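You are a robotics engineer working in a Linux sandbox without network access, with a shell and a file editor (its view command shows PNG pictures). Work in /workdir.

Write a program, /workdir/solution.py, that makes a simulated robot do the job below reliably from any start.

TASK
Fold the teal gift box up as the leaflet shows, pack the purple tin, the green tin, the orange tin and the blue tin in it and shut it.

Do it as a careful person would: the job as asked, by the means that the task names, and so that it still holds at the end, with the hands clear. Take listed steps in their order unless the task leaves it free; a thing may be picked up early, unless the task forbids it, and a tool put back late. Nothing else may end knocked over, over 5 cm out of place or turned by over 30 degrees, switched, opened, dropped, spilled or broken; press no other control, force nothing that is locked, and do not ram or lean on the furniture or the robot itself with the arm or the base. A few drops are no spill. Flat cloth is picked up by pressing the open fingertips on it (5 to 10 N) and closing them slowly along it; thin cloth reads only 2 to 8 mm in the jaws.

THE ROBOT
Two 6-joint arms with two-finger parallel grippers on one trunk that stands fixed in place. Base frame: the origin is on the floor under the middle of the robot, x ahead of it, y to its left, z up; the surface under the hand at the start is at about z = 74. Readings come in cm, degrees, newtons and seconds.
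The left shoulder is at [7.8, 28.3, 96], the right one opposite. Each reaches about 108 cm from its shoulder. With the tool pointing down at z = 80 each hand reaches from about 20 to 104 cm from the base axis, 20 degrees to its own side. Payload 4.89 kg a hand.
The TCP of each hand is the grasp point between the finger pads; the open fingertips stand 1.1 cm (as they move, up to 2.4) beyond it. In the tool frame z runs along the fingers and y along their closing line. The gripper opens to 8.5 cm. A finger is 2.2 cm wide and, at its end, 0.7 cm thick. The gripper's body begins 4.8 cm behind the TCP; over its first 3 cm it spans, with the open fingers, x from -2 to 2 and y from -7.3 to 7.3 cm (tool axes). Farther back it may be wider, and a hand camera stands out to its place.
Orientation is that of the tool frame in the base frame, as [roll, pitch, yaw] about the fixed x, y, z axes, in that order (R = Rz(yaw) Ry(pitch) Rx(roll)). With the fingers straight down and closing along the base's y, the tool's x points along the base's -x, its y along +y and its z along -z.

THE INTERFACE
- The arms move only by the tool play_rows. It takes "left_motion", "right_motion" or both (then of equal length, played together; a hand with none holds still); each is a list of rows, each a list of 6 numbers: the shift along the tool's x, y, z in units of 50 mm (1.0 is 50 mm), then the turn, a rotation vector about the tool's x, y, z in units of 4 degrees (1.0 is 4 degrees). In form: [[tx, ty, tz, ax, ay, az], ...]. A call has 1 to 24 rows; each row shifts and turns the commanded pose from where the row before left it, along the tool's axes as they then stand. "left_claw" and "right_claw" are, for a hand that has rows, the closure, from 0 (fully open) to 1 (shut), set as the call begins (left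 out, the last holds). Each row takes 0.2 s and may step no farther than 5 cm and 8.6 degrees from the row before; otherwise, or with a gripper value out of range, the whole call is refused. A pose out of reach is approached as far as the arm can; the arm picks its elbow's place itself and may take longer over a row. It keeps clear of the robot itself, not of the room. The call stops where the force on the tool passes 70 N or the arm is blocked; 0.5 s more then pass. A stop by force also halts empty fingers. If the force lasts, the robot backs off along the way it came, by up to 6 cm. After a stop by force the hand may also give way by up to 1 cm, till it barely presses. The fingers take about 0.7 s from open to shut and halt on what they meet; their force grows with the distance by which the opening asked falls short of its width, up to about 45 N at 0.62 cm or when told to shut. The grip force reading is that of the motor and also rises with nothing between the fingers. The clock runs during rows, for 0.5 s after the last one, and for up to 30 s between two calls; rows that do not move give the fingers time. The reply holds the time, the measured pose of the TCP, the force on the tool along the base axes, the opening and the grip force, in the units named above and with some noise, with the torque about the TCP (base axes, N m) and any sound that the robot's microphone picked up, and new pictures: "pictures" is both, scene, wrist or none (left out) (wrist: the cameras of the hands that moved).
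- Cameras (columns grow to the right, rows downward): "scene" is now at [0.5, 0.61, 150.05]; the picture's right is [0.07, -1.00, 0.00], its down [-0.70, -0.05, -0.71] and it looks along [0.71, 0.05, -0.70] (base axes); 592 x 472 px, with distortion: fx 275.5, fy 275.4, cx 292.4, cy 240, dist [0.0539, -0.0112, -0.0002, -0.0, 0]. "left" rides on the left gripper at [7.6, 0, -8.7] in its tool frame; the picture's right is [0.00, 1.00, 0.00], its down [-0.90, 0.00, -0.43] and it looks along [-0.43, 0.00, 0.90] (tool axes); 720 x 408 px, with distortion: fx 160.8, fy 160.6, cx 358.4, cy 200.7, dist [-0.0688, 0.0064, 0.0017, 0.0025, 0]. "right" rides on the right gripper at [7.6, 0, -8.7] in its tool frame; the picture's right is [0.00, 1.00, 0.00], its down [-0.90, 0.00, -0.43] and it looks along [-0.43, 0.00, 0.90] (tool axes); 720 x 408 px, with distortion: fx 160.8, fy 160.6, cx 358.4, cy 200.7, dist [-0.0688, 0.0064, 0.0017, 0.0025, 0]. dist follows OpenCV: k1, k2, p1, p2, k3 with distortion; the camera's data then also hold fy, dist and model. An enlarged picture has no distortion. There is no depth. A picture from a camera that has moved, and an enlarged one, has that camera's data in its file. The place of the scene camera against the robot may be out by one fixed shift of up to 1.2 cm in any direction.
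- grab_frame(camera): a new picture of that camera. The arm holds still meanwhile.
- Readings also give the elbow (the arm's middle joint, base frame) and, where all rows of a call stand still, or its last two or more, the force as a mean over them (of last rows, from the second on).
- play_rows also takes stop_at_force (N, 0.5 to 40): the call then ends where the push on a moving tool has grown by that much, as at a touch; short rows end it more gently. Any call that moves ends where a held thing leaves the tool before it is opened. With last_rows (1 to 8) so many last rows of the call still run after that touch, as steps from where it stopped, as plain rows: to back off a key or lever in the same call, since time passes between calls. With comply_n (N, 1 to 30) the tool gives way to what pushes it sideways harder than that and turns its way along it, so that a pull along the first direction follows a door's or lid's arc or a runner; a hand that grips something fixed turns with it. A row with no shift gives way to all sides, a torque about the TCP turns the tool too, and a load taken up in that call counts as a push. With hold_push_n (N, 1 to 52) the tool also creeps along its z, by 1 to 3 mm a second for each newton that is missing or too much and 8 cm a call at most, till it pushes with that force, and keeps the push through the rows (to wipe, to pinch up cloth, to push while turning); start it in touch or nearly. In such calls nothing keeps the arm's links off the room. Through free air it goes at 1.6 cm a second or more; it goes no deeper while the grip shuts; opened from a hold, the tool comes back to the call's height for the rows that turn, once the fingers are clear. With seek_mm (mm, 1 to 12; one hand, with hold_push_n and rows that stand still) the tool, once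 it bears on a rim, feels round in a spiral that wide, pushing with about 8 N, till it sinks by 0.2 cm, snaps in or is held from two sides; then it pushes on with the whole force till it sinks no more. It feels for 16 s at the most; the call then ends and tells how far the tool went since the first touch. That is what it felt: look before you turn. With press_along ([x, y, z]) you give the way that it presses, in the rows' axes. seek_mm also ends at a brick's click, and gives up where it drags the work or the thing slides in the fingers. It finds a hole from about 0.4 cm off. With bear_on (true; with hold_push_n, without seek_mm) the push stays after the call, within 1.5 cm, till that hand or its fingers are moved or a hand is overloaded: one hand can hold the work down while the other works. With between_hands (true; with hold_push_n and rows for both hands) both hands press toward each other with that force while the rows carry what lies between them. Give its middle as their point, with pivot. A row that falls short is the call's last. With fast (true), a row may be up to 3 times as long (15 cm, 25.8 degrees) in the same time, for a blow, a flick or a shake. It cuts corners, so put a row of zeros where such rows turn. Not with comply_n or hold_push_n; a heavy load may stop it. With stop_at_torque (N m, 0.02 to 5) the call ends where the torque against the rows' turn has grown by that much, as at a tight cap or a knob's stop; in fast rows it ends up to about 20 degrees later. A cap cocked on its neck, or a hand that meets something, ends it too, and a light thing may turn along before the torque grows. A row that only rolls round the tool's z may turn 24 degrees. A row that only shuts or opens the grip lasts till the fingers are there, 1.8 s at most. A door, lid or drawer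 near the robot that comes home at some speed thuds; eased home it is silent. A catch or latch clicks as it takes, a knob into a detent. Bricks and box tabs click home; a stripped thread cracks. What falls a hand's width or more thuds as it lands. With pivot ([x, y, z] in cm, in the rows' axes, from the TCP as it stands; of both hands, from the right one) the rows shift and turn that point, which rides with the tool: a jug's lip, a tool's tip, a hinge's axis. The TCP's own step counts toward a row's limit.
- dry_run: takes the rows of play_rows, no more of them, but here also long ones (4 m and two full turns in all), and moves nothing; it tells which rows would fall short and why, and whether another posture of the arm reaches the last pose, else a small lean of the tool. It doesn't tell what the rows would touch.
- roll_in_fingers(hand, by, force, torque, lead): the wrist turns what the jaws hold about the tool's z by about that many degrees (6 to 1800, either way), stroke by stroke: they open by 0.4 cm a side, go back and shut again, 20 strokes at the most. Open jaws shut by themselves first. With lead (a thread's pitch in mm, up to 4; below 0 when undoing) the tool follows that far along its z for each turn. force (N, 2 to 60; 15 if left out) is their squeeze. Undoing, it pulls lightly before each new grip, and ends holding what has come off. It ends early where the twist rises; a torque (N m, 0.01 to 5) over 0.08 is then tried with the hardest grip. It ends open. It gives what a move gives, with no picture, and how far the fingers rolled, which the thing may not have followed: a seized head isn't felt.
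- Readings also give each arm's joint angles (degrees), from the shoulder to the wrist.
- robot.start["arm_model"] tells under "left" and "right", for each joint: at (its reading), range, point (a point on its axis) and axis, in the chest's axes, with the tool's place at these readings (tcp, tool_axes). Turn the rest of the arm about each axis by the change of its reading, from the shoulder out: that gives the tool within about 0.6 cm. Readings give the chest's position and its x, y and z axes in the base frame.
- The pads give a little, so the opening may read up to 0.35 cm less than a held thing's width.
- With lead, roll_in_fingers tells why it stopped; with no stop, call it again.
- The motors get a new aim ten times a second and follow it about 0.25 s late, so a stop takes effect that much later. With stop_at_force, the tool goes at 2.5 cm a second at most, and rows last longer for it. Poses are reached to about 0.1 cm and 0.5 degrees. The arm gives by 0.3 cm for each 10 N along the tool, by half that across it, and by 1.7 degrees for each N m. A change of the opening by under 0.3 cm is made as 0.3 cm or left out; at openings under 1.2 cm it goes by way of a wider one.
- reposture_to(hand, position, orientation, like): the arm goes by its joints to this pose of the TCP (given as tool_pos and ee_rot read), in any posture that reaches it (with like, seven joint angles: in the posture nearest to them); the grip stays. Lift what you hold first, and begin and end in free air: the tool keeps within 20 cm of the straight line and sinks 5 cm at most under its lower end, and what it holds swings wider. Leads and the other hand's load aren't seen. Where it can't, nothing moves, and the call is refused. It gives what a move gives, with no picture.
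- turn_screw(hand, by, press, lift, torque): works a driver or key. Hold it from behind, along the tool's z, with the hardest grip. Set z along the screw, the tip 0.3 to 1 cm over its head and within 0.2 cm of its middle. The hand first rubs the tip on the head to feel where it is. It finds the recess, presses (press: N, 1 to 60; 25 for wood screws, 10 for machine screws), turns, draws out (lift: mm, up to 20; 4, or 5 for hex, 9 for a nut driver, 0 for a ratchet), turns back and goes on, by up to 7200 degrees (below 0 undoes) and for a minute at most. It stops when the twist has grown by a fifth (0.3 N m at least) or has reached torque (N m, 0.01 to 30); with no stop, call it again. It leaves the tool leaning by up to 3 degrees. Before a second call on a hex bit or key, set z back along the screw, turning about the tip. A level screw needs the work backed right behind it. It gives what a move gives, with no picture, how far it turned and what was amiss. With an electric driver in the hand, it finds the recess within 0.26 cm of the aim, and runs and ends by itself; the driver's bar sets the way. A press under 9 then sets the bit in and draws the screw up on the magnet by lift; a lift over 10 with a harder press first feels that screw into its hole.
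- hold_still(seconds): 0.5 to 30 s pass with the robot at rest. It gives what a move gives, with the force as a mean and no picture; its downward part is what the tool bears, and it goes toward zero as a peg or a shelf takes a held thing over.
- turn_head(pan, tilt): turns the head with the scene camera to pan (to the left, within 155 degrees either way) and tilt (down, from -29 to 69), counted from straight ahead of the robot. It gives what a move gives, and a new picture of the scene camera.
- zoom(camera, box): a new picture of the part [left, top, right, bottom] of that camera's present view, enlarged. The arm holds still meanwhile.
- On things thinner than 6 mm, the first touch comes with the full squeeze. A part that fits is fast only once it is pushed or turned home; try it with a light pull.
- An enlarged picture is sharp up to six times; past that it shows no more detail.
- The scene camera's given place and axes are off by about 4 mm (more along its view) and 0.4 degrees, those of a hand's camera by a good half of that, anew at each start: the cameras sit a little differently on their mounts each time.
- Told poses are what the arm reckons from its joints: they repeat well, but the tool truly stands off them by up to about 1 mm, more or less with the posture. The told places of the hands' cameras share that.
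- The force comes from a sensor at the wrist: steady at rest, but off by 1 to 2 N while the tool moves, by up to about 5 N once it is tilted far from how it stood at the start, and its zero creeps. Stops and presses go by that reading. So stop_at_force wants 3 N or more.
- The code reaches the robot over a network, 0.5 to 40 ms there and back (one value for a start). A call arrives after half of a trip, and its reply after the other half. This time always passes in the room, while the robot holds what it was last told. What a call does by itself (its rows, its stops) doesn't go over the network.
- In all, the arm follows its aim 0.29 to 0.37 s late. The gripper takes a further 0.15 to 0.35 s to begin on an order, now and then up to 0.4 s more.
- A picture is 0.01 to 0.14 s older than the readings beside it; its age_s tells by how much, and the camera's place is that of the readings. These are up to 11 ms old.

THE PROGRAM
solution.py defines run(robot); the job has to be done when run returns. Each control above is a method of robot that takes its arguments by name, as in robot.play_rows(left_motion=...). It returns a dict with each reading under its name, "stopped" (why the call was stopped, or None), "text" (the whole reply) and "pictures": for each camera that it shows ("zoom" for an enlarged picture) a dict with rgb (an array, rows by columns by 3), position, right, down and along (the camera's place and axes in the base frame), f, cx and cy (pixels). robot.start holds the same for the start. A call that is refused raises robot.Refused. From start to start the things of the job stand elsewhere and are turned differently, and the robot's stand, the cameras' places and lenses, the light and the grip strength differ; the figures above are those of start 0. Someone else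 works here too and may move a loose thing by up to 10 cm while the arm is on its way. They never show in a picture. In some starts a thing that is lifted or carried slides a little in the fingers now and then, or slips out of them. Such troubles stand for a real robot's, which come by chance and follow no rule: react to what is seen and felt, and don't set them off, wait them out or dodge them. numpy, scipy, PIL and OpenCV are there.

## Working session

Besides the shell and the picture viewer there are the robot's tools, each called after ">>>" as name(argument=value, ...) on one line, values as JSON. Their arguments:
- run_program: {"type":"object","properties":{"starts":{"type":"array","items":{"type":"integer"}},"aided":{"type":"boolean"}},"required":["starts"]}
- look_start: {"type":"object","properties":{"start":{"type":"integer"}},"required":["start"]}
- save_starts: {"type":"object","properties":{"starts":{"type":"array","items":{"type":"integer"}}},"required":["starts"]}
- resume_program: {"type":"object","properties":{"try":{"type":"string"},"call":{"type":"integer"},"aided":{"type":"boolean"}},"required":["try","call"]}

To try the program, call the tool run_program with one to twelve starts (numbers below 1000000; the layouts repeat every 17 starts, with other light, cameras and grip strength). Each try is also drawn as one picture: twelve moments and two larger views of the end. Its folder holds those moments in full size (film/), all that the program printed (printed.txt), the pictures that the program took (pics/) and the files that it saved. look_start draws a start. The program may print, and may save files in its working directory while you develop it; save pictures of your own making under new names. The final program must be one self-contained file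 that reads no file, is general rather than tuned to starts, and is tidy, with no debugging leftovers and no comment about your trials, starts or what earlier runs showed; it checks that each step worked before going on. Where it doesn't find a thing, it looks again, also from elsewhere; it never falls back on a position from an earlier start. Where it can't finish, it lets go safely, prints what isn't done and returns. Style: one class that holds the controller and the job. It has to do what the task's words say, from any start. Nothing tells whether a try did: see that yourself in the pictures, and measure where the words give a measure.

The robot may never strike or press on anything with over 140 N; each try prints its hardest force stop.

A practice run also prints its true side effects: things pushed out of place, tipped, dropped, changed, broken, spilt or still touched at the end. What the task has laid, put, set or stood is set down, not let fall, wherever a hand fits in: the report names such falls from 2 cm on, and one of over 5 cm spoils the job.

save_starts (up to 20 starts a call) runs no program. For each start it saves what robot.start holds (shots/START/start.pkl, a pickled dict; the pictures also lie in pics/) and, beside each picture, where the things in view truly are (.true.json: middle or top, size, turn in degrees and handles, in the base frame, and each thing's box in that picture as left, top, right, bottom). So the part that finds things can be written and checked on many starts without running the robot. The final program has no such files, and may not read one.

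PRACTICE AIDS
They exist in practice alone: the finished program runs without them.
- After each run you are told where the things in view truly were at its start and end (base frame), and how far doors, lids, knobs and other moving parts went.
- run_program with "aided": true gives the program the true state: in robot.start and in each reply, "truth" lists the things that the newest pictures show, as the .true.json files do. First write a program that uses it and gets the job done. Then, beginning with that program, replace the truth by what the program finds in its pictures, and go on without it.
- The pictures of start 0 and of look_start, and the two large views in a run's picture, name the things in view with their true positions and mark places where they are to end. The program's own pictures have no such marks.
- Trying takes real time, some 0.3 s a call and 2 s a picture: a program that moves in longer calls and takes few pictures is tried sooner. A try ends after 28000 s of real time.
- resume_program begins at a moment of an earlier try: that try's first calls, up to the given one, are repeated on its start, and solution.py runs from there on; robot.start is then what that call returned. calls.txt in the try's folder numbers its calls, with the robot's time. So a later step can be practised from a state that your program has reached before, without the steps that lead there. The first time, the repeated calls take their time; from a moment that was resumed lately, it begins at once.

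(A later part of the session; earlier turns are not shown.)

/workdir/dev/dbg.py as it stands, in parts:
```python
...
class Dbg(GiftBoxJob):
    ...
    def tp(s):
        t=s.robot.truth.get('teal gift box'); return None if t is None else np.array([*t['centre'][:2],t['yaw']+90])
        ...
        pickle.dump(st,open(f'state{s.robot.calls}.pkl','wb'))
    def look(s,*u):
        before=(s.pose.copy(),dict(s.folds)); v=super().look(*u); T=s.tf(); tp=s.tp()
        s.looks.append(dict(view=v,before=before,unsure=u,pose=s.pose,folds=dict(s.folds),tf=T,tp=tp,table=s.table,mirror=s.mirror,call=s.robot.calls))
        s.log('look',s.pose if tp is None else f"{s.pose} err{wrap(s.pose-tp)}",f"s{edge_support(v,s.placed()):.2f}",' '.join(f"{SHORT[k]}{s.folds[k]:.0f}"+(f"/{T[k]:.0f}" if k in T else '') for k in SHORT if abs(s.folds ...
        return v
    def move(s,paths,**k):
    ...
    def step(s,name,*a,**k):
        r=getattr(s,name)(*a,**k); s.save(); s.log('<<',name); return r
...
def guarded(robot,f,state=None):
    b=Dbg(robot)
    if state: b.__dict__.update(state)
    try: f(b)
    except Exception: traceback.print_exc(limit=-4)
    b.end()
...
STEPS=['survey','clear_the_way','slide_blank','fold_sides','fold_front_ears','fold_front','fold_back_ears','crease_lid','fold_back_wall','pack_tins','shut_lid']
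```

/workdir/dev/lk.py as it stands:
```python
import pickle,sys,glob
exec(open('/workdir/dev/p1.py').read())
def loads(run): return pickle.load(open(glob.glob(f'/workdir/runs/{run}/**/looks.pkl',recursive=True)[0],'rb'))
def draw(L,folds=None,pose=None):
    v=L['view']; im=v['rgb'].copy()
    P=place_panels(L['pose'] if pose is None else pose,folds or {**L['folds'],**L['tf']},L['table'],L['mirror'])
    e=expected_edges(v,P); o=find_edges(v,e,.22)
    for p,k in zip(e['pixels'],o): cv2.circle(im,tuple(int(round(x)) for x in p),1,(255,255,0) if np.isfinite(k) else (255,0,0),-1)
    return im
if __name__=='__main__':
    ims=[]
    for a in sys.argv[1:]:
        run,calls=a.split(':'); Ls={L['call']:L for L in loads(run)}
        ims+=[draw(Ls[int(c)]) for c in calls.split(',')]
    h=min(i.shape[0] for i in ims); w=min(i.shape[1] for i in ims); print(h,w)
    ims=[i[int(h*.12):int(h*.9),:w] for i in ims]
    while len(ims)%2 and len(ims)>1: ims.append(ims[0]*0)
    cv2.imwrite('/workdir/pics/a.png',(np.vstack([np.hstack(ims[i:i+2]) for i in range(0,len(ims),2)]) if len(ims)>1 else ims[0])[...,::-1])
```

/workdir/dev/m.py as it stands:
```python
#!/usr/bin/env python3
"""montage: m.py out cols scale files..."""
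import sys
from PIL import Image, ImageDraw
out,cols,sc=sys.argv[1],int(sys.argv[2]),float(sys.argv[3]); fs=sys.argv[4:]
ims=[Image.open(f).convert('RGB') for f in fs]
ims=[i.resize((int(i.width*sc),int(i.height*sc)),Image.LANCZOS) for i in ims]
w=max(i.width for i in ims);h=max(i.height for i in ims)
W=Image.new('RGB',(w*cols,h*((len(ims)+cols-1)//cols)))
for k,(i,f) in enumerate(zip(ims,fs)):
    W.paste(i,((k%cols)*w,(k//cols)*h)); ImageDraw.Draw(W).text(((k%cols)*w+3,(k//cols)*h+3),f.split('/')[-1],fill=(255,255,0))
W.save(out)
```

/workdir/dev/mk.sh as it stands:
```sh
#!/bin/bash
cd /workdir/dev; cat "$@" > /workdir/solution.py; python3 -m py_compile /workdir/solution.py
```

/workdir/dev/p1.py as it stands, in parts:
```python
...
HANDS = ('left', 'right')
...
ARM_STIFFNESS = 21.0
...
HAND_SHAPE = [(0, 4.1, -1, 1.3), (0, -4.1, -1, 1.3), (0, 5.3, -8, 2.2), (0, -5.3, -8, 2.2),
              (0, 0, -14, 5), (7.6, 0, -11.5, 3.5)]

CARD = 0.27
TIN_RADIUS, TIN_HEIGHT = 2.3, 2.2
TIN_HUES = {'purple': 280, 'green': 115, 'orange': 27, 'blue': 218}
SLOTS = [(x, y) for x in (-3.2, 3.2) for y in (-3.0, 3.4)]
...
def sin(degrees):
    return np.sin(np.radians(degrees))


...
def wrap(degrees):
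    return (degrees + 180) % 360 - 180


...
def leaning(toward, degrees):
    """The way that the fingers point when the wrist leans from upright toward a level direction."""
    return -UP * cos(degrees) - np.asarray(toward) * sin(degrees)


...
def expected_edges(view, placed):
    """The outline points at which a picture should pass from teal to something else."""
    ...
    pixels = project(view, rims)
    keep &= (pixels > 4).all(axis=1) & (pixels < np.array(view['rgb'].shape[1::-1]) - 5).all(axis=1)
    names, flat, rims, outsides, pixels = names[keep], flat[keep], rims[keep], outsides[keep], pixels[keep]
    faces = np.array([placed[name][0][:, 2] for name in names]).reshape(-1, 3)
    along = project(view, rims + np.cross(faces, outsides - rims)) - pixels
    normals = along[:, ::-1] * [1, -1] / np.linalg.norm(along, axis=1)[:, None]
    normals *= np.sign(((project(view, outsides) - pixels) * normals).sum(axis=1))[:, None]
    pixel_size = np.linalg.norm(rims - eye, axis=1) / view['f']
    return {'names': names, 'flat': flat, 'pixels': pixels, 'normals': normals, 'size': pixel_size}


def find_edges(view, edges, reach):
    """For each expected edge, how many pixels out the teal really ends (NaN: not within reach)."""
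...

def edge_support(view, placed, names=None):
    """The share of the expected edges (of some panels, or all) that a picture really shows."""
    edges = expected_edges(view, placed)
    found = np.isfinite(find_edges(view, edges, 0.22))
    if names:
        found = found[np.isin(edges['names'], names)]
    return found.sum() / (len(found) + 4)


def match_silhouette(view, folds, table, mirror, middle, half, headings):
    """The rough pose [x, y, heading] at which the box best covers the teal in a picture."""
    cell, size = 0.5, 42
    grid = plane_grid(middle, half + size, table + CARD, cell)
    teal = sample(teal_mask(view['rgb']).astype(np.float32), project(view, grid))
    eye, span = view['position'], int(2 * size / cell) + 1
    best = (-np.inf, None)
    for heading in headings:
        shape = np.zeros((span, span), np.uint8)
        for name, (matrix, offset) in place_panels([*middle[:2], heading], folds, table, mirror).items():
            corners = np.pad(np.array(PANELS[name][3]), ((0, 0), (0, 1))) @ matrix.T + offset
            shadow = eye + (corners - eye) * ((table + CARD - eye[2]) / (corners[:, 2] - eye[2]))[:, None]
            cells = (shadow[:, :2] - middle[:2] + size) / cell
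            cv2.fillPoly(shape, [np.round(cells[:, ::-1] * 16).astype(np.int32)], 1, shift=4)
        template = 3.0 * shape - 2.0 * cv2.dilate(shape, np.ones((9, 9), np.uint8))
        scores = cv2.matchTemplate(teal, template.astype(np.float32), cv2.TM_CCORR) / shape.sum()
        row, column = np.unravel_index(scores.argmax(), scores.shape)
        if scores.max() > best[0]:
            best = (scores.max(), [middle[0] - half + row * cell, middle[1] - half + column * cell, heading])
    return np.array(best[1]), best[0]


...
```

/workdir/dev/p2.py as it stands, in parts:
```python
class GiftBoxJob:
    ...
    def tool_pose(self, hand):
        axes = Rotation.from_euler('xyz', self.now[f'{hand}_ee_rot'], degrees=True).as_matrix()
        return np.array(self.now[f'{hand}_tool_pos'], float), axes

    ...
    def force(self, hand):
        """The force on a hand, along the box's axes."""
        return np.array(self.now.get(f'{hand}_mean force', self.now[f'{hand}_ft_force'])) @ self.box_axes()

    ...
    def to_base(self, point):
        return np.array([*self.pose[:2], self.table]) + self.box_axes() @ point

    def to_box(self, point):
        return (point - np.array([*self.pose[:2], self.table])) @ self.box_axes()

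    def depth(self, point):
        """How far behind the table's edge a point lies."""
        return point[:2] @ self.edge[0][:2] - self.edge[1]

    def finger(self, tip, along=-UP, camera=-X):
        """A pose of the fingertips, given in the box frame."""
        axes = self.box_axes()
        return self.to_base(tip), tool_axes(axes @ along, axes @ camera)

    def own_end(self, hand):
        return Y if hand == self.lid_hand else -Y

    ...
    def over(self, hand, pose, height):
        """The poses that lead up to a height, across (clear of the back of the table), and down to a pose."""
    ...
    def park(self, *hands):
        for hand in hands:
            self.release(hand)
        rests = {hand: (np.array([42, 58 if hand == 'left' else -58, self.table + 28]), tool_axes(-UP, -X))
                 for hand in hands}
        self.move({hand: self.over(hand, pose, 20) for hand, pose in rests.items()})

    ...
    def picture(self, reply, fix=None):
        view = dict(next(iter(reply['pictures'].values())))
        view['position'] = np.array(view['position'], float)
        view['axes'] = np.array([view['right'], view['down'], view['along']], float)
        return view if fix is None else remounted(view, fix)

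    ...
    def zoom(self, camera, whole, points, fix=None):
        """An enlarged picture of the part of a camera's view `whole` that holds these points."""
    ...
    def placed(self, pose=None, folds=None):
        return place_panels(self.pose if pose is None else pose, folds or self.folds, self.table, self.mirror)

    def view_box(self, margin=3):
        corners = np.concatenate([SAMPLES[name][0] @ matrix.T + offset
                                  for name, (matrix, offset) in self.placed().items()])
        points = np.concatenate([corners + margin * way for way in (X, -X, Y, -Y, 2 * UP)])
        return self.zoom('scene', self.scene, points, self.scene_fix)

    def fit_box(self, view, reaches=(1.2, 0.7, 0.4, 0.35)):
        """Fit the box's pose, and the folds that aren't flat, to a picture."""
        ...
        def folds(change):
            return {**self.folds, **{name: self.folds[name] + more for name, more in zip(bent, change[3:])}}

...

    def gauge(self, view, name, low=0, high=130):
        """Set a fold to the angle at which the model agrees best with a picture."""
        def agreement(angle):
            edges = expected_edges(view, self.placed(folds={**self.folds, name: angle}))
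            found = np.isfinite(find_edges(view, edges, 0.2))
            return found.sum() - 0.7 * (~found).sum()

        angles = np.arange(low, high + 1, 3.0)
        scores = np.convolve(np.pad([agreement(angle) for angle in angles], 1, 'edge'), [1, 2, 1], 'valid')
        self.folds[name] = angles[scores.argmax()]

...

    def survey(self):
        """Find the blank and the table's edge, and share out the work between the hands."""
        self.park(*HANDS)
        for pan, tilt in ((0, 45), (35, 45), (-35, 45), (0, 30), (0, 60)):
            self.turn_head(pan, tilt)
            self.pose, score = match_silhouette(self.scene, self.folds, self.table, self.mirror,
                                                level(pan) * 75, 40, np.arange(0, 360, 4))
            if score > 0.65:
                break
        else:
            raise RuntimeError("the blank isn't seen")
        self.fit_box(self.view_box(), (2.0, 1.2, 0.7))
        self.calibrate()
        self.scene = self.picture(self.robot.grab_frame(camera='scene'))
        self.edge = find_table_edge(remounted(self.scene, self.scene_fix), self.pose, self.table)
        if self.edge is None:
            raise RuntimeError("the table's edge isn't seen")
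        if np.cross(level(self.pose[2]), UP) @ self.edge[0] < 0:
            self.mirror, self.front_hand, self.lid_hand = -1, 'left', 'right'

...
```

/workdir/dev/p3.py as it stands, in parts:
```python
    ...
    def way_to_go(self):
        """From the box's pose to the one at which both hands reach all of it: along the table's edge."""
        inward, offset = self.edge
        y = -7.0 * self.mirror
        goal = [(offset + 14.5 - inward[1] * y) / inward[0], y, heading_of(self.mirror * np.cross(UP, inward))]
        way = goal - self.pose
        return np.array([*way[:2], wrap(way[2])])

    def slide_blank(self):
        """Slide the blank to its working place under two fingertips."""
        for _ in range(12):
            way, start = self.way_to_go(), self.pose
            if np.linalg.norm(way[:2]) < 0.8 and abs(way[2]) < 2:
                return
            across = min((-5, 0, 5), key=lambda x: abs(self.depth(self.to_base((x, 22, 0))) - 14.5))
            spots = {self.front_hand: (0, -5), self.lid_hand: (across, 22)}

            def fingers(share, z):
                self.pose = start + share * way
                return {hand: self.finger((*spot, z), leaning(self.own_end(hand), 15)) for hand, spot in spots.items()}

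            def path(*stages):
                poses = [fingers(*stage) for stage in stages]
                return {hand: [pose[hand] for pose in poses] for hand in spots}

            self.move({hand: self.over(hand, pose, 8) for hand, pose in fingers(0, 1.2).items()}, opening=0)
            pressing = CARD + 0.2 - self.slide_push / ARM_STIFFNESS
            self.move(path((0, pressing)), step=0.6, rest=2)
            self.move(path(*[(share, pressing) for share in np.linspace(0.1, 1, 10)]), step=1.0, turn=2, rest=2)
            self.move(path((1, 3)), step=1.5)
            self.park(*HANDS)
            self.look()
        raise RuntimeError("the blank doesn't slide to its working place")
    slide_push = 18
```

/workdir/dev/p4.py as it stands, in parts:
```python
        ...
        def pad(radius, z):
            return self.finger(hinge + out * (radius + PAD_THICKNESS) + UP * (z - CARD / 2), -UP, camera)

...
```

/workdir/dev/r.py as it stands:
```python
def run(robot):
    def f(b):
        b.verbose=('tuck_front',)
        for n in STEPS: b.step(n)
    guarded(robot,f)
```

View /workdir/pics/a.png

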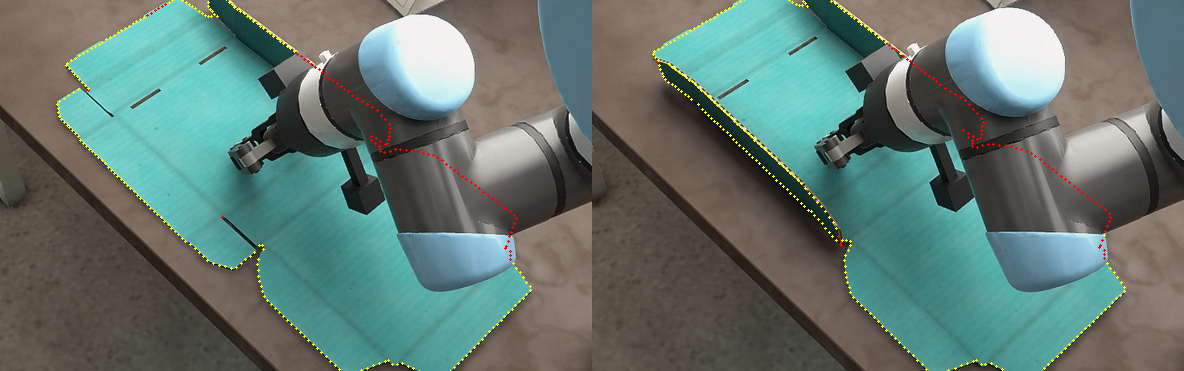

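```bash
cd /workdir/dev; python3 - <<'E'
s=open('p1.py').read()
s=s.replace('''    return {'names': names, 'flat': flat, 'pixels': pixels, 'normals': normals, 'size': pixel_size}
''','''    return {'names': names, 'flat': flat, 'pixels': pixels, 'normals': normals, 'size': pixel_size, 'rims': rims}
''')
old=s[s.index('def edge_support'):s.index('def match_silhouette')]
s=s.replace(old,'''def count_edges(view, placed):
    """How many of the expected edges a picture shows, and how many it lacks though no arm can hide them."""
    edges = expected_edges(view, placed)
    found = np.isfinite(find_edges(view, edges, 0.22))
    rays = edges['rims'] - view['position']
    rays /= np.linalg.norm(rays, axis=1)[:, None]
    lacking = ~found
    for middle, radius in view.get('arms', ()):
        lacking &= np.linalg.norm(np.cross(rays, middle - view['position']), axis=1) > radius
    return found.sum(), lacking.sum()


def edge_support(view, placed):
    found, lacking = count_edges(view, placed)
    return found / (found + lacking + 25)


''')
open('p1.py','w').write(s)
s=open('p2.py').read()
s=s.replace('''        return self.zoom('scene', self.scene, points, self.scene_fix)
''','''        return {**self.zoom('scene', self.scene, points, self.scene_fix), 'arms': self.arm_balls()}

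    def arm_balls(self):
        """Balls (middle, radius) that hold the hands and forearms."""
        balls = []
        for hand in HANDS:
            tip, axes = self.tip(hand), self.tool_pose(hand)[1]
            balls += [(tip - axes[:, 2] * back, min(3 + 0.6 * back, 8)) for back in range(0, 28, 3)]
            balls.append((tip + axes @ HAND_SHAPE[-1][:3], 3))
            balls += [(middle, 12) for middle in np.linspace(tip - 33 * axes[:, 2], self.now[f'{hand}_elbow'], 8)]
        return balls
''')
old=s[s.index('    def gauge'):s.index('    def look(')]
s=s.replace(old,'''    def gauge(self, view, name):
        """Set a fold to the angle at which the model agrees best with a picture."""
        def agreement(angle):
            found, lacking = count_edges(view, self.placed(folds={**self.folds, name: angle}))
            return found - 0.7 * lacking - 0.04 * abs(angle - self.folds[name])

        angles = np.arange(0, 115, 3.0)
        scores = np.convolve(np.pad([agreement(angle) for angle in angles], 1, 'edge'), [1, 2, 1], 'valid')
        self.folds[name] = angles[scores.argmax()]

''')
open('p2.py','w').write(s)
s=open('p3.py').read()
old=s[s.index('    def slide_blank'):]
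s=s.replace(old,'''    def slide_blank(self):
        """Slide the blank to its working place under two fingertips; briskly, as they creep on the card."""
        for _ in range(12):
            way, start = self.way_to_go(), self.pose
            if abs(self.depth(start) - WORK_DEPTH) < 0.6 and np.linalg.norm(way[:2]) < 2 and abs(way[2]) < 3:
                return
            across = min((-5, 0, 5), key=lambda x: abs(self.depth(self.to_base((x, 22, 0))) - WORK_DEPTH))
            spots = {self.front_hand: (0, -5), self.lid_hand: (across, 22)}

            def fingers(shares, z):
                paths = {hand: [] for hand in spots}
                for share in shares:
                    self.pose = start + share * way
                    for hand, spot in spots.items():
                        paths[hand].append(self.finger((*spot, z), leaning(self.own_end(hand), 15)))
                return paths

            length = np.linalg.norm(way[:2]) + abs(way[2]) / 4
            shares = np.linspace(0, 1 + 0.5 / length, int(length / 1.5) + 2)[1:]
            pressing = CARD + 0.2 - 15 / ARM_STIFFNESS
            self.move({hand: self.over(hand, path[0], 8) for hand, path in fingers([0], 1.2).items()}, opening=0)
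            self.move(fingers([0], pressing), step=0.6, rest=1)
            self.move(fingers(shares, pressing))
            self.move(fingers(shares[-1:], 3))
            self.park(*HANDS)
            self.look()
        raise RuntimeError("the blank doesn't slide to its working place")
''').replace("offset + 14.5","offset + WORK_DEPTH")
open('p3.py','w').write(s)
s=open('p1.py').read()
s=s.replace("CARD = 0.27\n","CARD = 0.27\nWORK_DEPTH = 14.7\n")
open('p1.py','w').write(s)
E
./mk.sh p1.py p2.py p3.py p4.py dbg.py r.py
```

```text
(no output)
```

>>> run_program(starts=[15,16], aided=true)

```text
start 15: the program ran to its end; ended at 86 s after 57 calls; force stops 1, the hardest at 70 N; side effects: wj box is still touched; wj box lid is still touched; picture: runs/053_start15/film.png
truly, at the start (base frame, cm): teal gift box middle [71.6, -4.7, 74.1], turned 37.0 degrees; purple tin middle [64.9, -29.1, 75.1], turned 61.0 degrees; teal gift box inside top [71.5, -4.5, 74.3], turned 37.0 degrees; green tin middle [91.0, 31.1, 75.1], turned 63.0 degrees; orange tin middle [85.3, -32.2, 75.1], turned -41.0 degrees; blue tin middle [74.8, 23.5, 75.1], turned 157.0 degrees; teal gift box right lid wing middle [66.3, 18.1, 74.1], turned to 0.0 degrees (shut 90.0, open 0.0); teal gift box lid flap middle [53.1, 20.1, 74.1], turned to 0.0 degrees (shut 90.0, open 0.0); teal gift box left front ear middle [69.9, -19.7, 74.1], turned to -0.0 degrees (shut 90.0, open 0.0); teal gift box lid middle [58.9, 12.3, 74.1], turned to -0.0 degrees (shut 90.0, open 0.0); teal gift box right back ear middle [73.4, 10.1, 74.1], turned to 0.0 degrees (shut 90.0, open 0.0); teal gift box left side middle [63.3, -10.9, 74.1], turned to 0.0 degrees (shut 90.0, open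 0.0); teal gift box inner wall middle [81.0, -17.3, 74.1], turned to 0.0 degrees (shut 90.0, open 0.0); teal gift box wall top middle [79.5, -15.4, 74.1], turned to -0.0 degrees (shut 90.0, open 0.0); teal gift box back wall middle [65.1, 4.0, 74.1], turned to -0.0 degrees (shut 90.0, open 0.0); teal gift box front wall middle [78.1, -13.4, 74.1], turned to -0.0 degrees (shut 90.0, open 0.0)
truly, at the end (base frame, cm): teal gift box middle [71.5, -5.1, 74.2], turned 32.0 degrees; purple tin middle [64.2, -33.0, 75.1], turned 57.0 degrees; teal gift box inside top [71.4, -5.0, 74.3], turned 32.0 degrees; green tin middle [91.0, 31.1, 75.1], turned 63.0 degrees; orange tin middle [85.3, -32.2, 75.1], turned -41.0 degrees; blue tin middle [82.3, 32.9, 75.1], turned 165.0 degrees; teal gift box right lid wing middle [68.0, 18.0, 74.2], turned to 0.7 degrees (shut 90.0, open 0.0); teal gift box front wall middle [77.2, -14.3, 74.2], turned to 0.1 degrees (shut 90.0, open 0.0); teal gift box lid middle [60.2, 12.8, 74.1], turned to 0.0 degrees (shut 90.0, open 0.0); teal gift box wall top middle [78.6, -16.4, 74.2], turned to -0.0 degrees (shut 90.0, open 0.0); teal gift box inner wall middle [79.9, -18.4, 74.2], turned to -0.0 degrees (shut 90.0, open 0.0); teal gift box lid flap middle [54.9, 21.1, 74.2], turned to 0.4 degrees (shut 90.0, open 0.0); teal gift box left front ear middle [68.6, -19.9, 74.2], turned to 0.0 degrees (shut 90.0, open 0.0); teal gift box left side middle [62.7, -10.6, 74.2], turned to 0.0 degrees (shut 90.0, open 0.0); teal gift box right front ear middle [86.1, -9.0, 74.2], turned to 0.1 degrees (shut 90.0, open 0.0); teal gift box right back ear middle [74.4, 9.5, 74.2], turned to 0.2 degrees (shut 90.0, open 0.0)
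truly, parts that move: teal gift box right lid wing turns from 90 (shut) to 0 (open) degrees: 0 at the start, 0 to 0.7 on the way, 0.7 at the end; teal gift box lid flap turns from 90 (shut) to 0 (open) degrees: 0 at the start, 0 to 0.4 on the way, 0.4 at the end; teal gift box left front ear turns from 90 (shut) to 0 (open) degrees: -0 at the start, -0 to -0 on the way, 0 at the end; teal gift box lid turns from 90 (shut) to 0 (open) degrees: -0 at the start, -0 to -0 on the way, 0 at the end; teal gift box right back ear turns from 90 (shut) to 0 (open) degrees: 0 at the start, 0 to 0.2 on the way, 0.2 at the end; teal gift box left side turns from 90 (shut) to 0 (open) degrees: 0 at the start, 0 to 0 on the way, 0 at the end; teal gift box inner wall turns from 90 (shut) to 0 (open) degrees: 0 at the start, 0 to 0 on the way, -0 at the end; teal gift box wall top turns from 90 (shut) to 0 (open) degrees: -0 at the start, -0 to -0 on the way, -0 at the end
[16 34s] << survey
[30 45s] pick purple [ 65.02 -29.29] ('right', 15) 4.59
[44 67s] pick blue [74.75 23.61] ('left', 15) 4.56
[54 79s] << clear_the_way
   STOP 57 stopped in row 4 (left hand): the force on the tool passed its limit a
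Traceback (most recent call last):
  File "solution.py", line 1226, in step
    r=getattr(s,name)(*a,**k); s.save(); s.log('<<',name); return r
  File "solution.py", line 902, in slide_blank
    self.move(fingers(shares, pressing))
    ~~~~~~~~~^^^^^^^^^^^^^^^^^^^^^^^^^^^
  File "solution.py", line 1217, in move
    r=super().move(paths,**k)
  File "solution.py", line 514, in move
    raise RuntimeError(stopped or 'a pose is out of reach')
RuntimeError: stopped in row 4 (left hand): the force on the tool passed its limit at 70 N (the readings are from after the stop); the commanded pose is now the measured one
[57 86s] end

start 16: the program ran to its end; ended at 92 s after 57 calls; force stops 1, the hardest at 70 N; side effects: wj box is still touched; wj box left dust is still touched; picture: runs/053_start16/film.png
truly, at the start (base frame, cm): teal gift box middle [72.5, 7.2, 74.1], turned 86.0 degrees; purple tin middle [65.1, -11.7, 75.1], turned 47.0 degrees; teal gift box inside top [72.4, 7.2, 74.3], turned 86.0 degrees; green tin middle [89.9, 27.4, 75.1], turned 61.0 degrees; orange tin middle [57.3, -17.6, 75.1], turned 119.0 degrees; blue tin middle [104.9, 23.8, 75.1], turned 132.0 degrees; teal gift box right back ear middle [62.6, 18.3, 74.1], turned to 0.0 degrees (shut 90.0, open 0.0); teal gift box right lid wing middle [51.9, 18.2, 74.1], turned to 0.0 degrees (shut 90.0, open 0.0); teal gift box left side middle [71.7, -3.1, 74.1], turned to 0.0 degrees (shut 90.0, open 0.0); teal gift box right side middle [73.3, 17.5, 74.1], turned to 0.0 degrees (shut 90.0, open 0.0); teal gift box left back ear middle [61.0, -2.2, 74.1], turned to 0.0 degrees (shut 90.0, open 0.0); teal gift box left front ear middle [82.7, -3.9, 74.1], turned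 to -0.0 degrees (shut 90.0, open 0.0); teal gift box back wall middle [61.7, 8.0, 74.1], turned to -0.0 degrees (shut 90.0, open 0.0); teal gift box lid middle [51.5, 8.9, 74.1], turned to -0.0 degrees (shut 90.0, open 0.0); teal gift box left lid wing middle [50.5, -0.5, 74.1], turned to 0.0 degrees (shut 90.0, open 0.0); teal gift box right front ear middle [84.3, 16.6, 74.1], turned to -0.0 degrees (shut 90.0, open 0.0)
truly, at the end (base frame, cm): teal gift box middle [68.6, 7.3, 74.1], turned 110.0 degrees; purple tin middle [47.8, -29.7, 75.1], turned 36.0 degrees; teal gift box inside top [68.4, 7.2, 74.3], turned 110.0 degrees; green tin middle [89.9, 27.4, 75.1], turned 61.0 degrees; orange tin middle [39.2, -27.0, 75.1], turned 118.0 degrees; blue tin middle [104.9, 23.8, 75.1], turned 132.0 degrees; teal gift box left lid wing middle [51.7, -8.9, 74.1], turned to 0.0 degrees (shut 90.0, open 0.0); teal gift box front wall middle [78.7, 11.0, 74.2], turned to 0.1 degrees (shut 90.0, open 0.0); teal gift box right side middle [65.0, 17.0, 74.2], turned to 0.3 degrees (shut 90.0, open 0.0); teal gift box lid middle [48.8, -0.1, 74.1], turned to 0.0 degrees (shut 90.0, open 0.0); teal gift box wall top middle [81.1, 11.9, 74.2], turned to -0.0 degrees (shut 90.0, open 0.0); teal gift box right front ear middle [75.3, 20.8, 74.2], turned to 0.1 degrees (shut 90.0, open 0.0); teal gift box left back ear middle [62.1, -6.1, 74.2], turned to 0.3 degrees (shut 90.0, open 0.0); teal gift box lid flap middle [39.5, -3.5, 74.2], turned to 0.5 degrees (shut 90.0, open 0.0); teal gift box inner wall middle [83.4, 12.8, 74.2], turned to -0.0 degrees (shut 90.0, open 0.0); teal gift box left side middle [72.2, -2.4, 74.2], turned to 0.5 degrees (shut 90.0, open 0.0)
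truly, parts that move: teal gift box right back ear turns from 90 (shut) to 0 (open) degrees: 0 at the start, 0 to 0 on the way, 0 at the end; teal gift box right lid wing turns from 90 (shut) to 0 (open) degrees: 0 at the start, 0 to 0 on the way, 0 at the end; teal gift box left side turns from 90 (shut) to 0 (open) degrees: 0 at the start, 0 to 0.5 on the way, 0.5 at the end; teal gift box right side turns from 90 (shut) to 0 (open) degrees: 0 at the start, 0 to 0.3 on the way, 0.3 at the end; teal gift box left back ear turns from 90 (shut) to 0 (open) degrees: 0 at the start, 0 to 0.3 on the way, 0.3 at the end; teal gift box left front ear turns from 90 (shut) to 0 (open) degrees: -0 at the start, -0 to -0 on the way, 0 at the end; teal gift box back wall turns from 90 (shut) to 0 (open) degrees: -0 at the start, -0 to -0 on the way, 0 at the end; teal gift box lid turns from 90 (shut) to 0 (open) degrees: -0 at the start, -0 to -0 on the way, 0 at the end
[16 34s] << survey
[30 46s] pick purple [ 64.80 -11.53] ('right', 15) 4.6
[44 69s] pick orange [ 57.10 -17.11] ('right', 15) 4.6
[54 82s] << clear_the_way
   STOP 57 stopped in row 13 (right hand): the force on the tool passed its limit
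Traceback (most recent call last):
  File "solution.py", line 1226, in step
    r=getattr(s,name)(*a,**k); s.save(); s.log('<<',name); return r
  File "solution.py", line 902, in slide_blank
    self.move(fingers(shares, pressing))
    ~~~~~~~~~^^^^^^^^^^^^^^^^^^^^^^^^^^^
  File "solution.py", line 1217, in move
    r=super().move(paths,**k)
  File "solution.py", line 514, in move
    raise RuntimeError(stopped or 'a pose is out of reach')
RuntimeError: stopped in row 13 (right hand): the force on the tool passed its limit at 70 N (the readings are from after the stop); the commanded pose is now the measured one
[57 92s] end
```

```bash
cd /workdir/runs; tail -n 3 053_start15/calls.txt | cut -c1-900; ls 053_start15 053_start15/film; cd ../dev; python3 m.py /workdir/pics/a.png 2 1 ../runs/053_start15/film/$(ls ../runs/053_start15/film | tail -n 1) ../runs/053_start16/film/$(ls ../runs/053_start16/film | tail -n 1)
```

```text
55 83.7 s play_rows
56 85.2 s play_rows
57 86.4 s play_rows
053_start15:
calls.txt
film
film.png
looks.pkl
pics
printed.txt
solution.py
state16.pkl
state54.pkl

053_start15/film:
00_0s.png
01_4s.png
02_17s.png
03_23s.png
04_30s.png
05_42s.png
06_47s.png
07_60s.png
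08_66s.png
09_72s.png
10_85s.png
11_86s.png
```

View /workdir/pics/a.png

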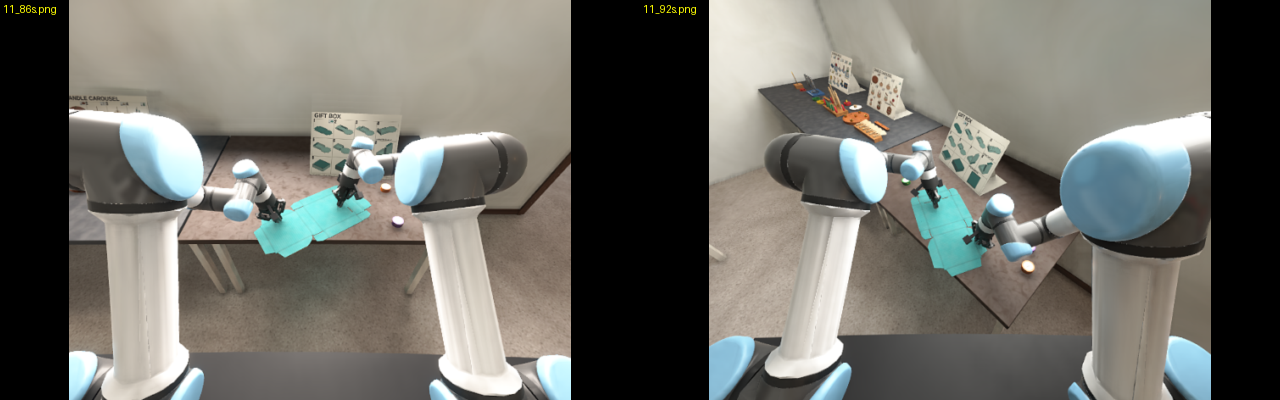

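```bash
cd /workdir/dev; cat > st.py <<'E'
import sys,pickle,base64,zlib,glob,numpy as np
st=pickle.load(open(f'/workdir/runs/{sys.argv[1]}/state{sys.argv[2]}.pkl','rb'))
st['scene']={k:v for k,v in st['scene'].items() if k!='truth'}
st['scene']['rgb']=np.zeros_like(st['scene']['rgb'])
open('/workdir/dev/state.py','w').write(f"import base64,zlib\nSTATE=pickle.loads(zlib.decompress(base64.b64decode({base64.b64encode(zlib.compress(pickle.dumps(st)))!r})))\nCALL0={sys.argv[2]}\n")
E
sed -i "s/    if state: b.__dict__.update(state)/    if state: b.__dict__.update(state); b.robot.calls=CALL0/" dbg.py
python3 st.py 053_start15 54
cat > r.py <<'E'
def run(robot):
    def f(b):
        def leg(way,N,speed,lean,**k):
            start=b.pose; way=np.array(way,float)
            spots={b.front_hand:(0,-5),b.lid_hand:(2,20)}
            def fingers(shares,z):
                paths={h:[] for h in spots}
                for sh in shares:
                    b.pose=start+sh*way
                    for h,sp in spots.items(): paths[h].append(b.finger((*sp,z),leaning(b.own_end(h),lean)))
                return paths
            L=np.linalg.norm(way[:2])+abs(way[2])*.35
            pr=CARD+.75*sin(lean)-N/21
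            b.move({h:b.over(h,p[0],3) for h,p in fingers([0],1.2).items()},opening=0)
            b.move(fingers([0],pr),step=.6,rest=2); F0=[b.force(h) for h in spots]
            try: b.move(fingers(np.linspace(0,1,int(round(L/speed/.2))+1)[1:],pr),**k); F1=[b.force(h) for h in spots]
            except RuntimeError as e: F1='stop'
            T=[b.to_box(b.tip(h))[2] for h in spots]
            b.move(fingers([1],3)); b.pose=start+way*.5
            b.view_box(); p=b.tp(); 
            print(way,N,speed,lean,'got',wrap(p-start),'F0',*F0,'F1',*F1,np.array(T)); b.pose=p
        b.view_box(); b.pose=b.tp()
        leg((0,0,-15),5,3.5,15); leg((0,0,-15),10,3.5,15); leg((0,0,12),5,8,15); leg((0,0,-12),5,8,15)
        leg((4,0,0),5,3.5,15); leg((-4,0,0),5,3.5,15); leg((4,0,0),10,3.5,15); leg((-4,0,0),10,3.5,15); leg((4,0,0),5,3.5,0); leg((-4,0,0),5,3.5,0)
        leg((0,0,-4),5,3.5,15); leg((1.5,0,0),5,3.5,15); leg((-1.5,0,0),2.5,3.5,15)
    guarded(robot,f,STATE)
E
./mk.sh p1.py p2.py p3.py p4.py dbg.py state.py r.py
```

```text
(no output)
```

>>> resume_program(try="053_start15", call=54, aided=true)

```text
start 15: the program ran to its end; ended at 157 s after 66 calls; force stops 1, the hardest at 70 N; side effects: none; picture: runs/054_start15/film.png
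truly, at the start (base frame, cm): teal gift box middle [71.6, -4.7, 74.1], turned 37.0 degrees; purple tin middle [64.9, -29.1, 75.1], turned 61.0 degrees; teal gift box inside top [71.5, -4.5, 74.3], turned 37.0 degrees; green tin middle [91.0, 31.1, 75.1], turned 63.0 degrees; orange tin middle [85.3, -32.2, 75.1], turned -41.0 degrees; blue tin middle [74.8, 23.5, 75.1], turned 157.0 degrees; teal gift box right lid wing middle [66.3, 18.1, 74.1], turned to 0.0 degrees (shut 90.0, open 0.0); teal gift box lid flap middle [53.1, 20.1, 74.1], turned to 0.0 degrees (shut 90.0, open 0.0); teal gift box left front ear middle [69.9, -19.7, 74.1], turned to -0.0 degrees (shut 90.0, open 0.0); teal gift box lid middle [58.9, 12.3, 74.1], turned to -0.0 degrees (shut 90.0, open 0.0); teal gift box right back ear middle [73.4, 10.1, 74.1], turned to 0.0 degrees (shut 90.0, open 0.0); teal gift box left side middle [63.3, -10.9, 74.1], turned to 0.0 degrees (shut 90.0, open 0.0); teal gift box inner wall middle [81.0, -17.3, 74.1], turned to 0.0 degrees (shut 90.0, open 0.0); teal gift box wall top middle [79.5, -15.4, 74.1], turned to -0.0 degrees (shut 90.0, open 0.0); teal gift box back wall middle [65.1, 4.0, 74.1], turned to -0.0 degrees (shut 90.0, open 0.0); teal gift box front wall middle [78.1, -13.4, 74.1], turned to -0.0 degrees (shut 90.0, open 0.0)
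truly, at the end (base frame, cm): teal gift box middle [72.4, -5.5, 74.2], turned 21.0 degrees; purple tin middle [64.2, -33.0, 75.1], turned 57.0 degrees; teal gift box inside top [72.4, -5.3, 74.3], turned 21.0 degrees; green tin middle [91.0, 31.1, 75.1], turned 63.0 degrees; orange tin middle [85.3, -32.2, 75.1], turned -41.0 degrees; blue tin middle [82.3, 32.9, 75.1], turned 165.0 degrees; teal gift box lid middle [64.7, 14.2, 74.1], turned to 0.0 degrees (shut 90.0, open 0.0); teal gift box front wall middle [76.4, -15.5, 74.2], turned to 0.1 degrees (shut 90.0, open 0.0); teal gift box right lid wing middle [73.3, 17.9, 74.2], turned to 0.8 degrees (shut 90.0, open 0.0); teal gift box wall top middle [77.3, -17.9, 74.2], turned to -0.0 degrees (shut 90.0, open 0.0); teal gift box lid flap middle [61.2, 23.4, 74.2], turned to 0.4 degrees (shut 90.0, open 0.0); teal gift box back wall middle [68.5, 4.6, 74.2], turned to -0.0 degrees (shut 90.0, open 0.0); teal gift box inner wall middle [78.2, -20.1, 74.2], turned to -0.0 degrees (shut 90.0, open 0.0); teal gift box left lid wing middle [55.9, 11.1, 74.2], turned to 0.7 degrees (shut 90.0, open 0.0); teal gift box left side middle [62.8, -9.2, 74.2], turned to 0.2 degrees (shut 90.0, open 0.0); teal gift box left front ear middle [66.9, -19.5, 74.2], turned to 0.0 degrees (shut 90.0, open 0.0)
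truly, parts that move: teal gift box right lid wing turns from 90 (shut) to 0 (open) degrees: 0 at the start, 0 to 0.8 on the way, 0.8 at the end; teal gift box lid flap turns from 90 (shut) to 0 (open) degrees: 0 at the start, 0 to 0.4 on the way, 0.4 at the end; teal gift box left front ear turns from 90 (shut) to 0 (open) degrees: -0 at the start, -0 to 0.1 on the way, 0 at the end; teal gift box lid turns from 90 (shut) to 0 (open) degrees: -0 at the start, -0 to 0.1 on the way, 0 at the end; teal gift box right back ear turns from 90 (shut) to 0 (open) degrees: 0 at the start, 0 to 0.3 on the way, 0.3 at the end; teal gift box left side turns from 90 (shut) to 0 (open) degrees: 0 at the start, 0 to 0.2 on the way, 0.2 at the end; teal gift box inner wall turns from 90 (shut) to 0 (open) degrees: 0 at the start, 0 to 0 on the way, -0 at the end; teal gift box wall top turns from 90 (shut) to 0 (open) degrees: -0 at the start, -0 to -0 on the way, -0 at the end
[  0.00   0.00 -15.00] 5 3.5 15 got [ 0.30 -0.10 -6.00] F0 [-0.51  1.38  3.87] [-0.37  0.94  4.81] F1 [0.75 1.32 2.30] [-2.60  1.05  5.20] [0.38 0.36]
[  0.00   0.00 -15.00] 10 3.5 15 got [ 0.30  0.00 -8.00] F0 [-2.23  1.72  6.49] [-1.05  0.98  8.56] F1 [-0.15  0.56  6.30] [-5.13  2.41 10.90] [0.33 0.32]
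[ 0.00  0.00 12.00] 5 8 15 got [-0.10  0.00  4.00] F0 [-1.34  0.66  2.78] [-0.53  0.57  5.03] F1 [-1.36  1.20  3.50] [2.06 0.51 3.50] [0.34 0.34]
[  0.00   0.00 -12.00] 5 8 15 got [ 0.50  0.00 -5.00] F0 [-1.47  1.31  3.14] [-0.36  0.72  4.97] F1 [0.76 0.52 2.10] [-3.55  1.05  6.80] [0.37 0.33]
[4.00 0.00 0.00] 5 3.5 15 got [ 2.80 -0.10  0.00] F0 [-1.16  0.71  2.33] [-1.00  0.90  4.60] F1 [-2.54  0.92  4.60] [-1.72  2.42  5.60] [0.35 0.33]
[-4.00  0.00  0.00] 5 3.5 15 got [-2.60 -0.10  0.00] F0 [-0.87  1.05  2.35] [-0.53  0.75  4.13] F1 [0.30 0.20 1.90] [2.49 0.29 5.80] [0.37 0.37]
   STOP 88 stopped in row 4 (left hand): the force on the tool passed its limit a
[4.00 0.00 0.00] 10 3.5 15 got [1.10 0.10 0.00] F0 [-2.43  1.44  7.17] [-1.51  1.46  8.55] F1 s t o p [0.37 0.54]
[-4.00  0.00  0.00] 10 3.5 15 got [-2.70 -0.20  1.00] F0 [-1.75  1.18  7.85] [-2.48  2.78 12.84] F1 [ 0.39 -0.37  6.70] [ 4.41 -2.43  8.60] [0.33 0.28]
[4.00 0.00 0.00] 5 3.5 0 got [ 3.20 -0.10  0.00] F0 [-2.08  0.89  6.16] [-1.66  2.46 10.73] F1 [-3.92  1.77  8.00] [-5.38  2.17 12.40] [0.27 0.28]
[-4.00  0.00  0.00] 5 3.5 0 got [-2.60  0.10  0.00] F0 [-1.96  0.66  6.43] [-1.57  2.13 10.52] F1 [ 2.23 -0.62  6.00] [ 3.27 -0.74  9.20] [0.28 0.28]
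[ 0.00  0.00 -4.00] 5 3.5 15 got [ 0.20 -0.10 -2.00] F0 [-1.01  0.91  3.59] [-1.68  1.76  8.05] F1 [0.67 0.40 3.90] [-5.01  2.36 10.20] [0.35 0.36]
[1.50 0.00 0.00] 5 3.5 15 got [ 1.20 -0.10  0.00] F0 [-1.38  0.67  2.97] [-1.24  1.65  7.91] F1 [-2.31  0.67  4.20] [-3.94  2.58  9.50] [0.35 0.35]
[-1.50  0.00  0.00] 2.5 3.5 15 got [-0.80 -0.20  0.00] F0 [-0.50  1.29  0.87] [-0.98  1.64  6.33] F1 [-0.27 -0.43  1.70] [3.49 1.55 5.10] [0.36 0.37]
[120 157s] end
```

```bash
cd /workdir/dev; python3 - <<'E'
s=open('p3.py').read()
old=s[s.index('    def slide_blank'):]
s=s.replace(old,'''    def slide_blank(self):
        """Slide the blank to its working place under two fingertips, which go further as they slip on it."""
        for _ in range(15):
            way, start = self.way_to_go(), self.pose
            if abs(self.depth(start) - WORK_DEPTH) < 0.6 and np.linalg.norm(way[:2]) < 2 and abs(way[2]) < 3:
                return
            way *= (1.25, 1.25, 1.5)
            length = np.linalg.norm(way[:2]) + 0.35 * abs(way[2])
            shares = np.linspace(0, min(1, 12 / length), int(min(length, 12) / 0.7) + 2)
            across = np.clip(WORK_DEPTH - 5 - self.depth(self.to_base((0, 21, 0))), -3, 4)
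            spots = {self.front_hand: (0, -5), self.lid_hand: (across, 21)}

            def fingers(shares, z):
                paths = {hand: [] for hand in spots}
                for share in shares:
                    self.pose = start + share * way
                    for hand, spot in spots.items():
                        paths[hand].append(self.finger((*spot, z)))
                return paths

            pressing = CARD - 6 / ARM_STIFFNESS
            self.move({hand: self.over(hand, path[0], 8) for hand, path in fingers([0], 1.2).items()}, opening=0)
            self.move(fingers([0], pressing), step=0.6, rest=1)
            try:
                self.move(fingers(shares[1:], pressing))
            except RuntimeError:
                self.pose = start
            self.park(*HANDS)
            self.look(astray=True)
        raise RuntimeError("the blank doesn't slide to its working place")
''')
open('p3.py','w').write(s)
s=open('p2.py').read()
old=s[s.index('    def look('):s.index('    def survey')]
s=s.replace(old,'''    def look(self, *unsure, astray=False):
        """Find the box's pose anew, and measure the folds named."""
        pose, folds, fits = self.pose, self.folds, []
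        for margin in (3, 14, 25)[astray:]:
            self.pose, self.folds = pose, dict(folds)
            view = self.view_box(margin)
            if margin > 3:
                self.pose, _ = match_silhouette(view, folds, self.table, self.mirror, pose, margin,
                                                pose[2] + np.arange(-2 * margin, 2 * margin + 1, 2))
                view = self.view_box()
            support = self.fit_box(view)
            if unsure:
                for name in unsure:
                    self.gauge(view, name)
                support = self.fit_box(view, (0.5, 0.35))
            fits.append((support, margin, self.pose, self.folds, view))
            if support > 0.7:
                break
        support, _, self.pose, self.folds, view = max(fits)
        if support < 0.45:
            self.pose, self.folds = pose, folds
            raise RuntimeError("the box isn't seen")
        return view

''')
open('p2.py','w').write(s)
s=open('dbg.py').read()
s=s.replace("def look(s,*u):","def look(s,*u,**k):").replace("super().look(*u)","super().look(*u,**k)")
open('dbg.py','w').write(s)
E
cat > r.py <<'E'
def run(robot):
    def f(b):
        b.verbose=('tuck_front',)
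        for n in STEPS: b.step(n)
    guarded(robot,f)
E
./mk.sh p1.py p2.py p3.py p4.py dbg.py r.py
```

```text
(no output)
```

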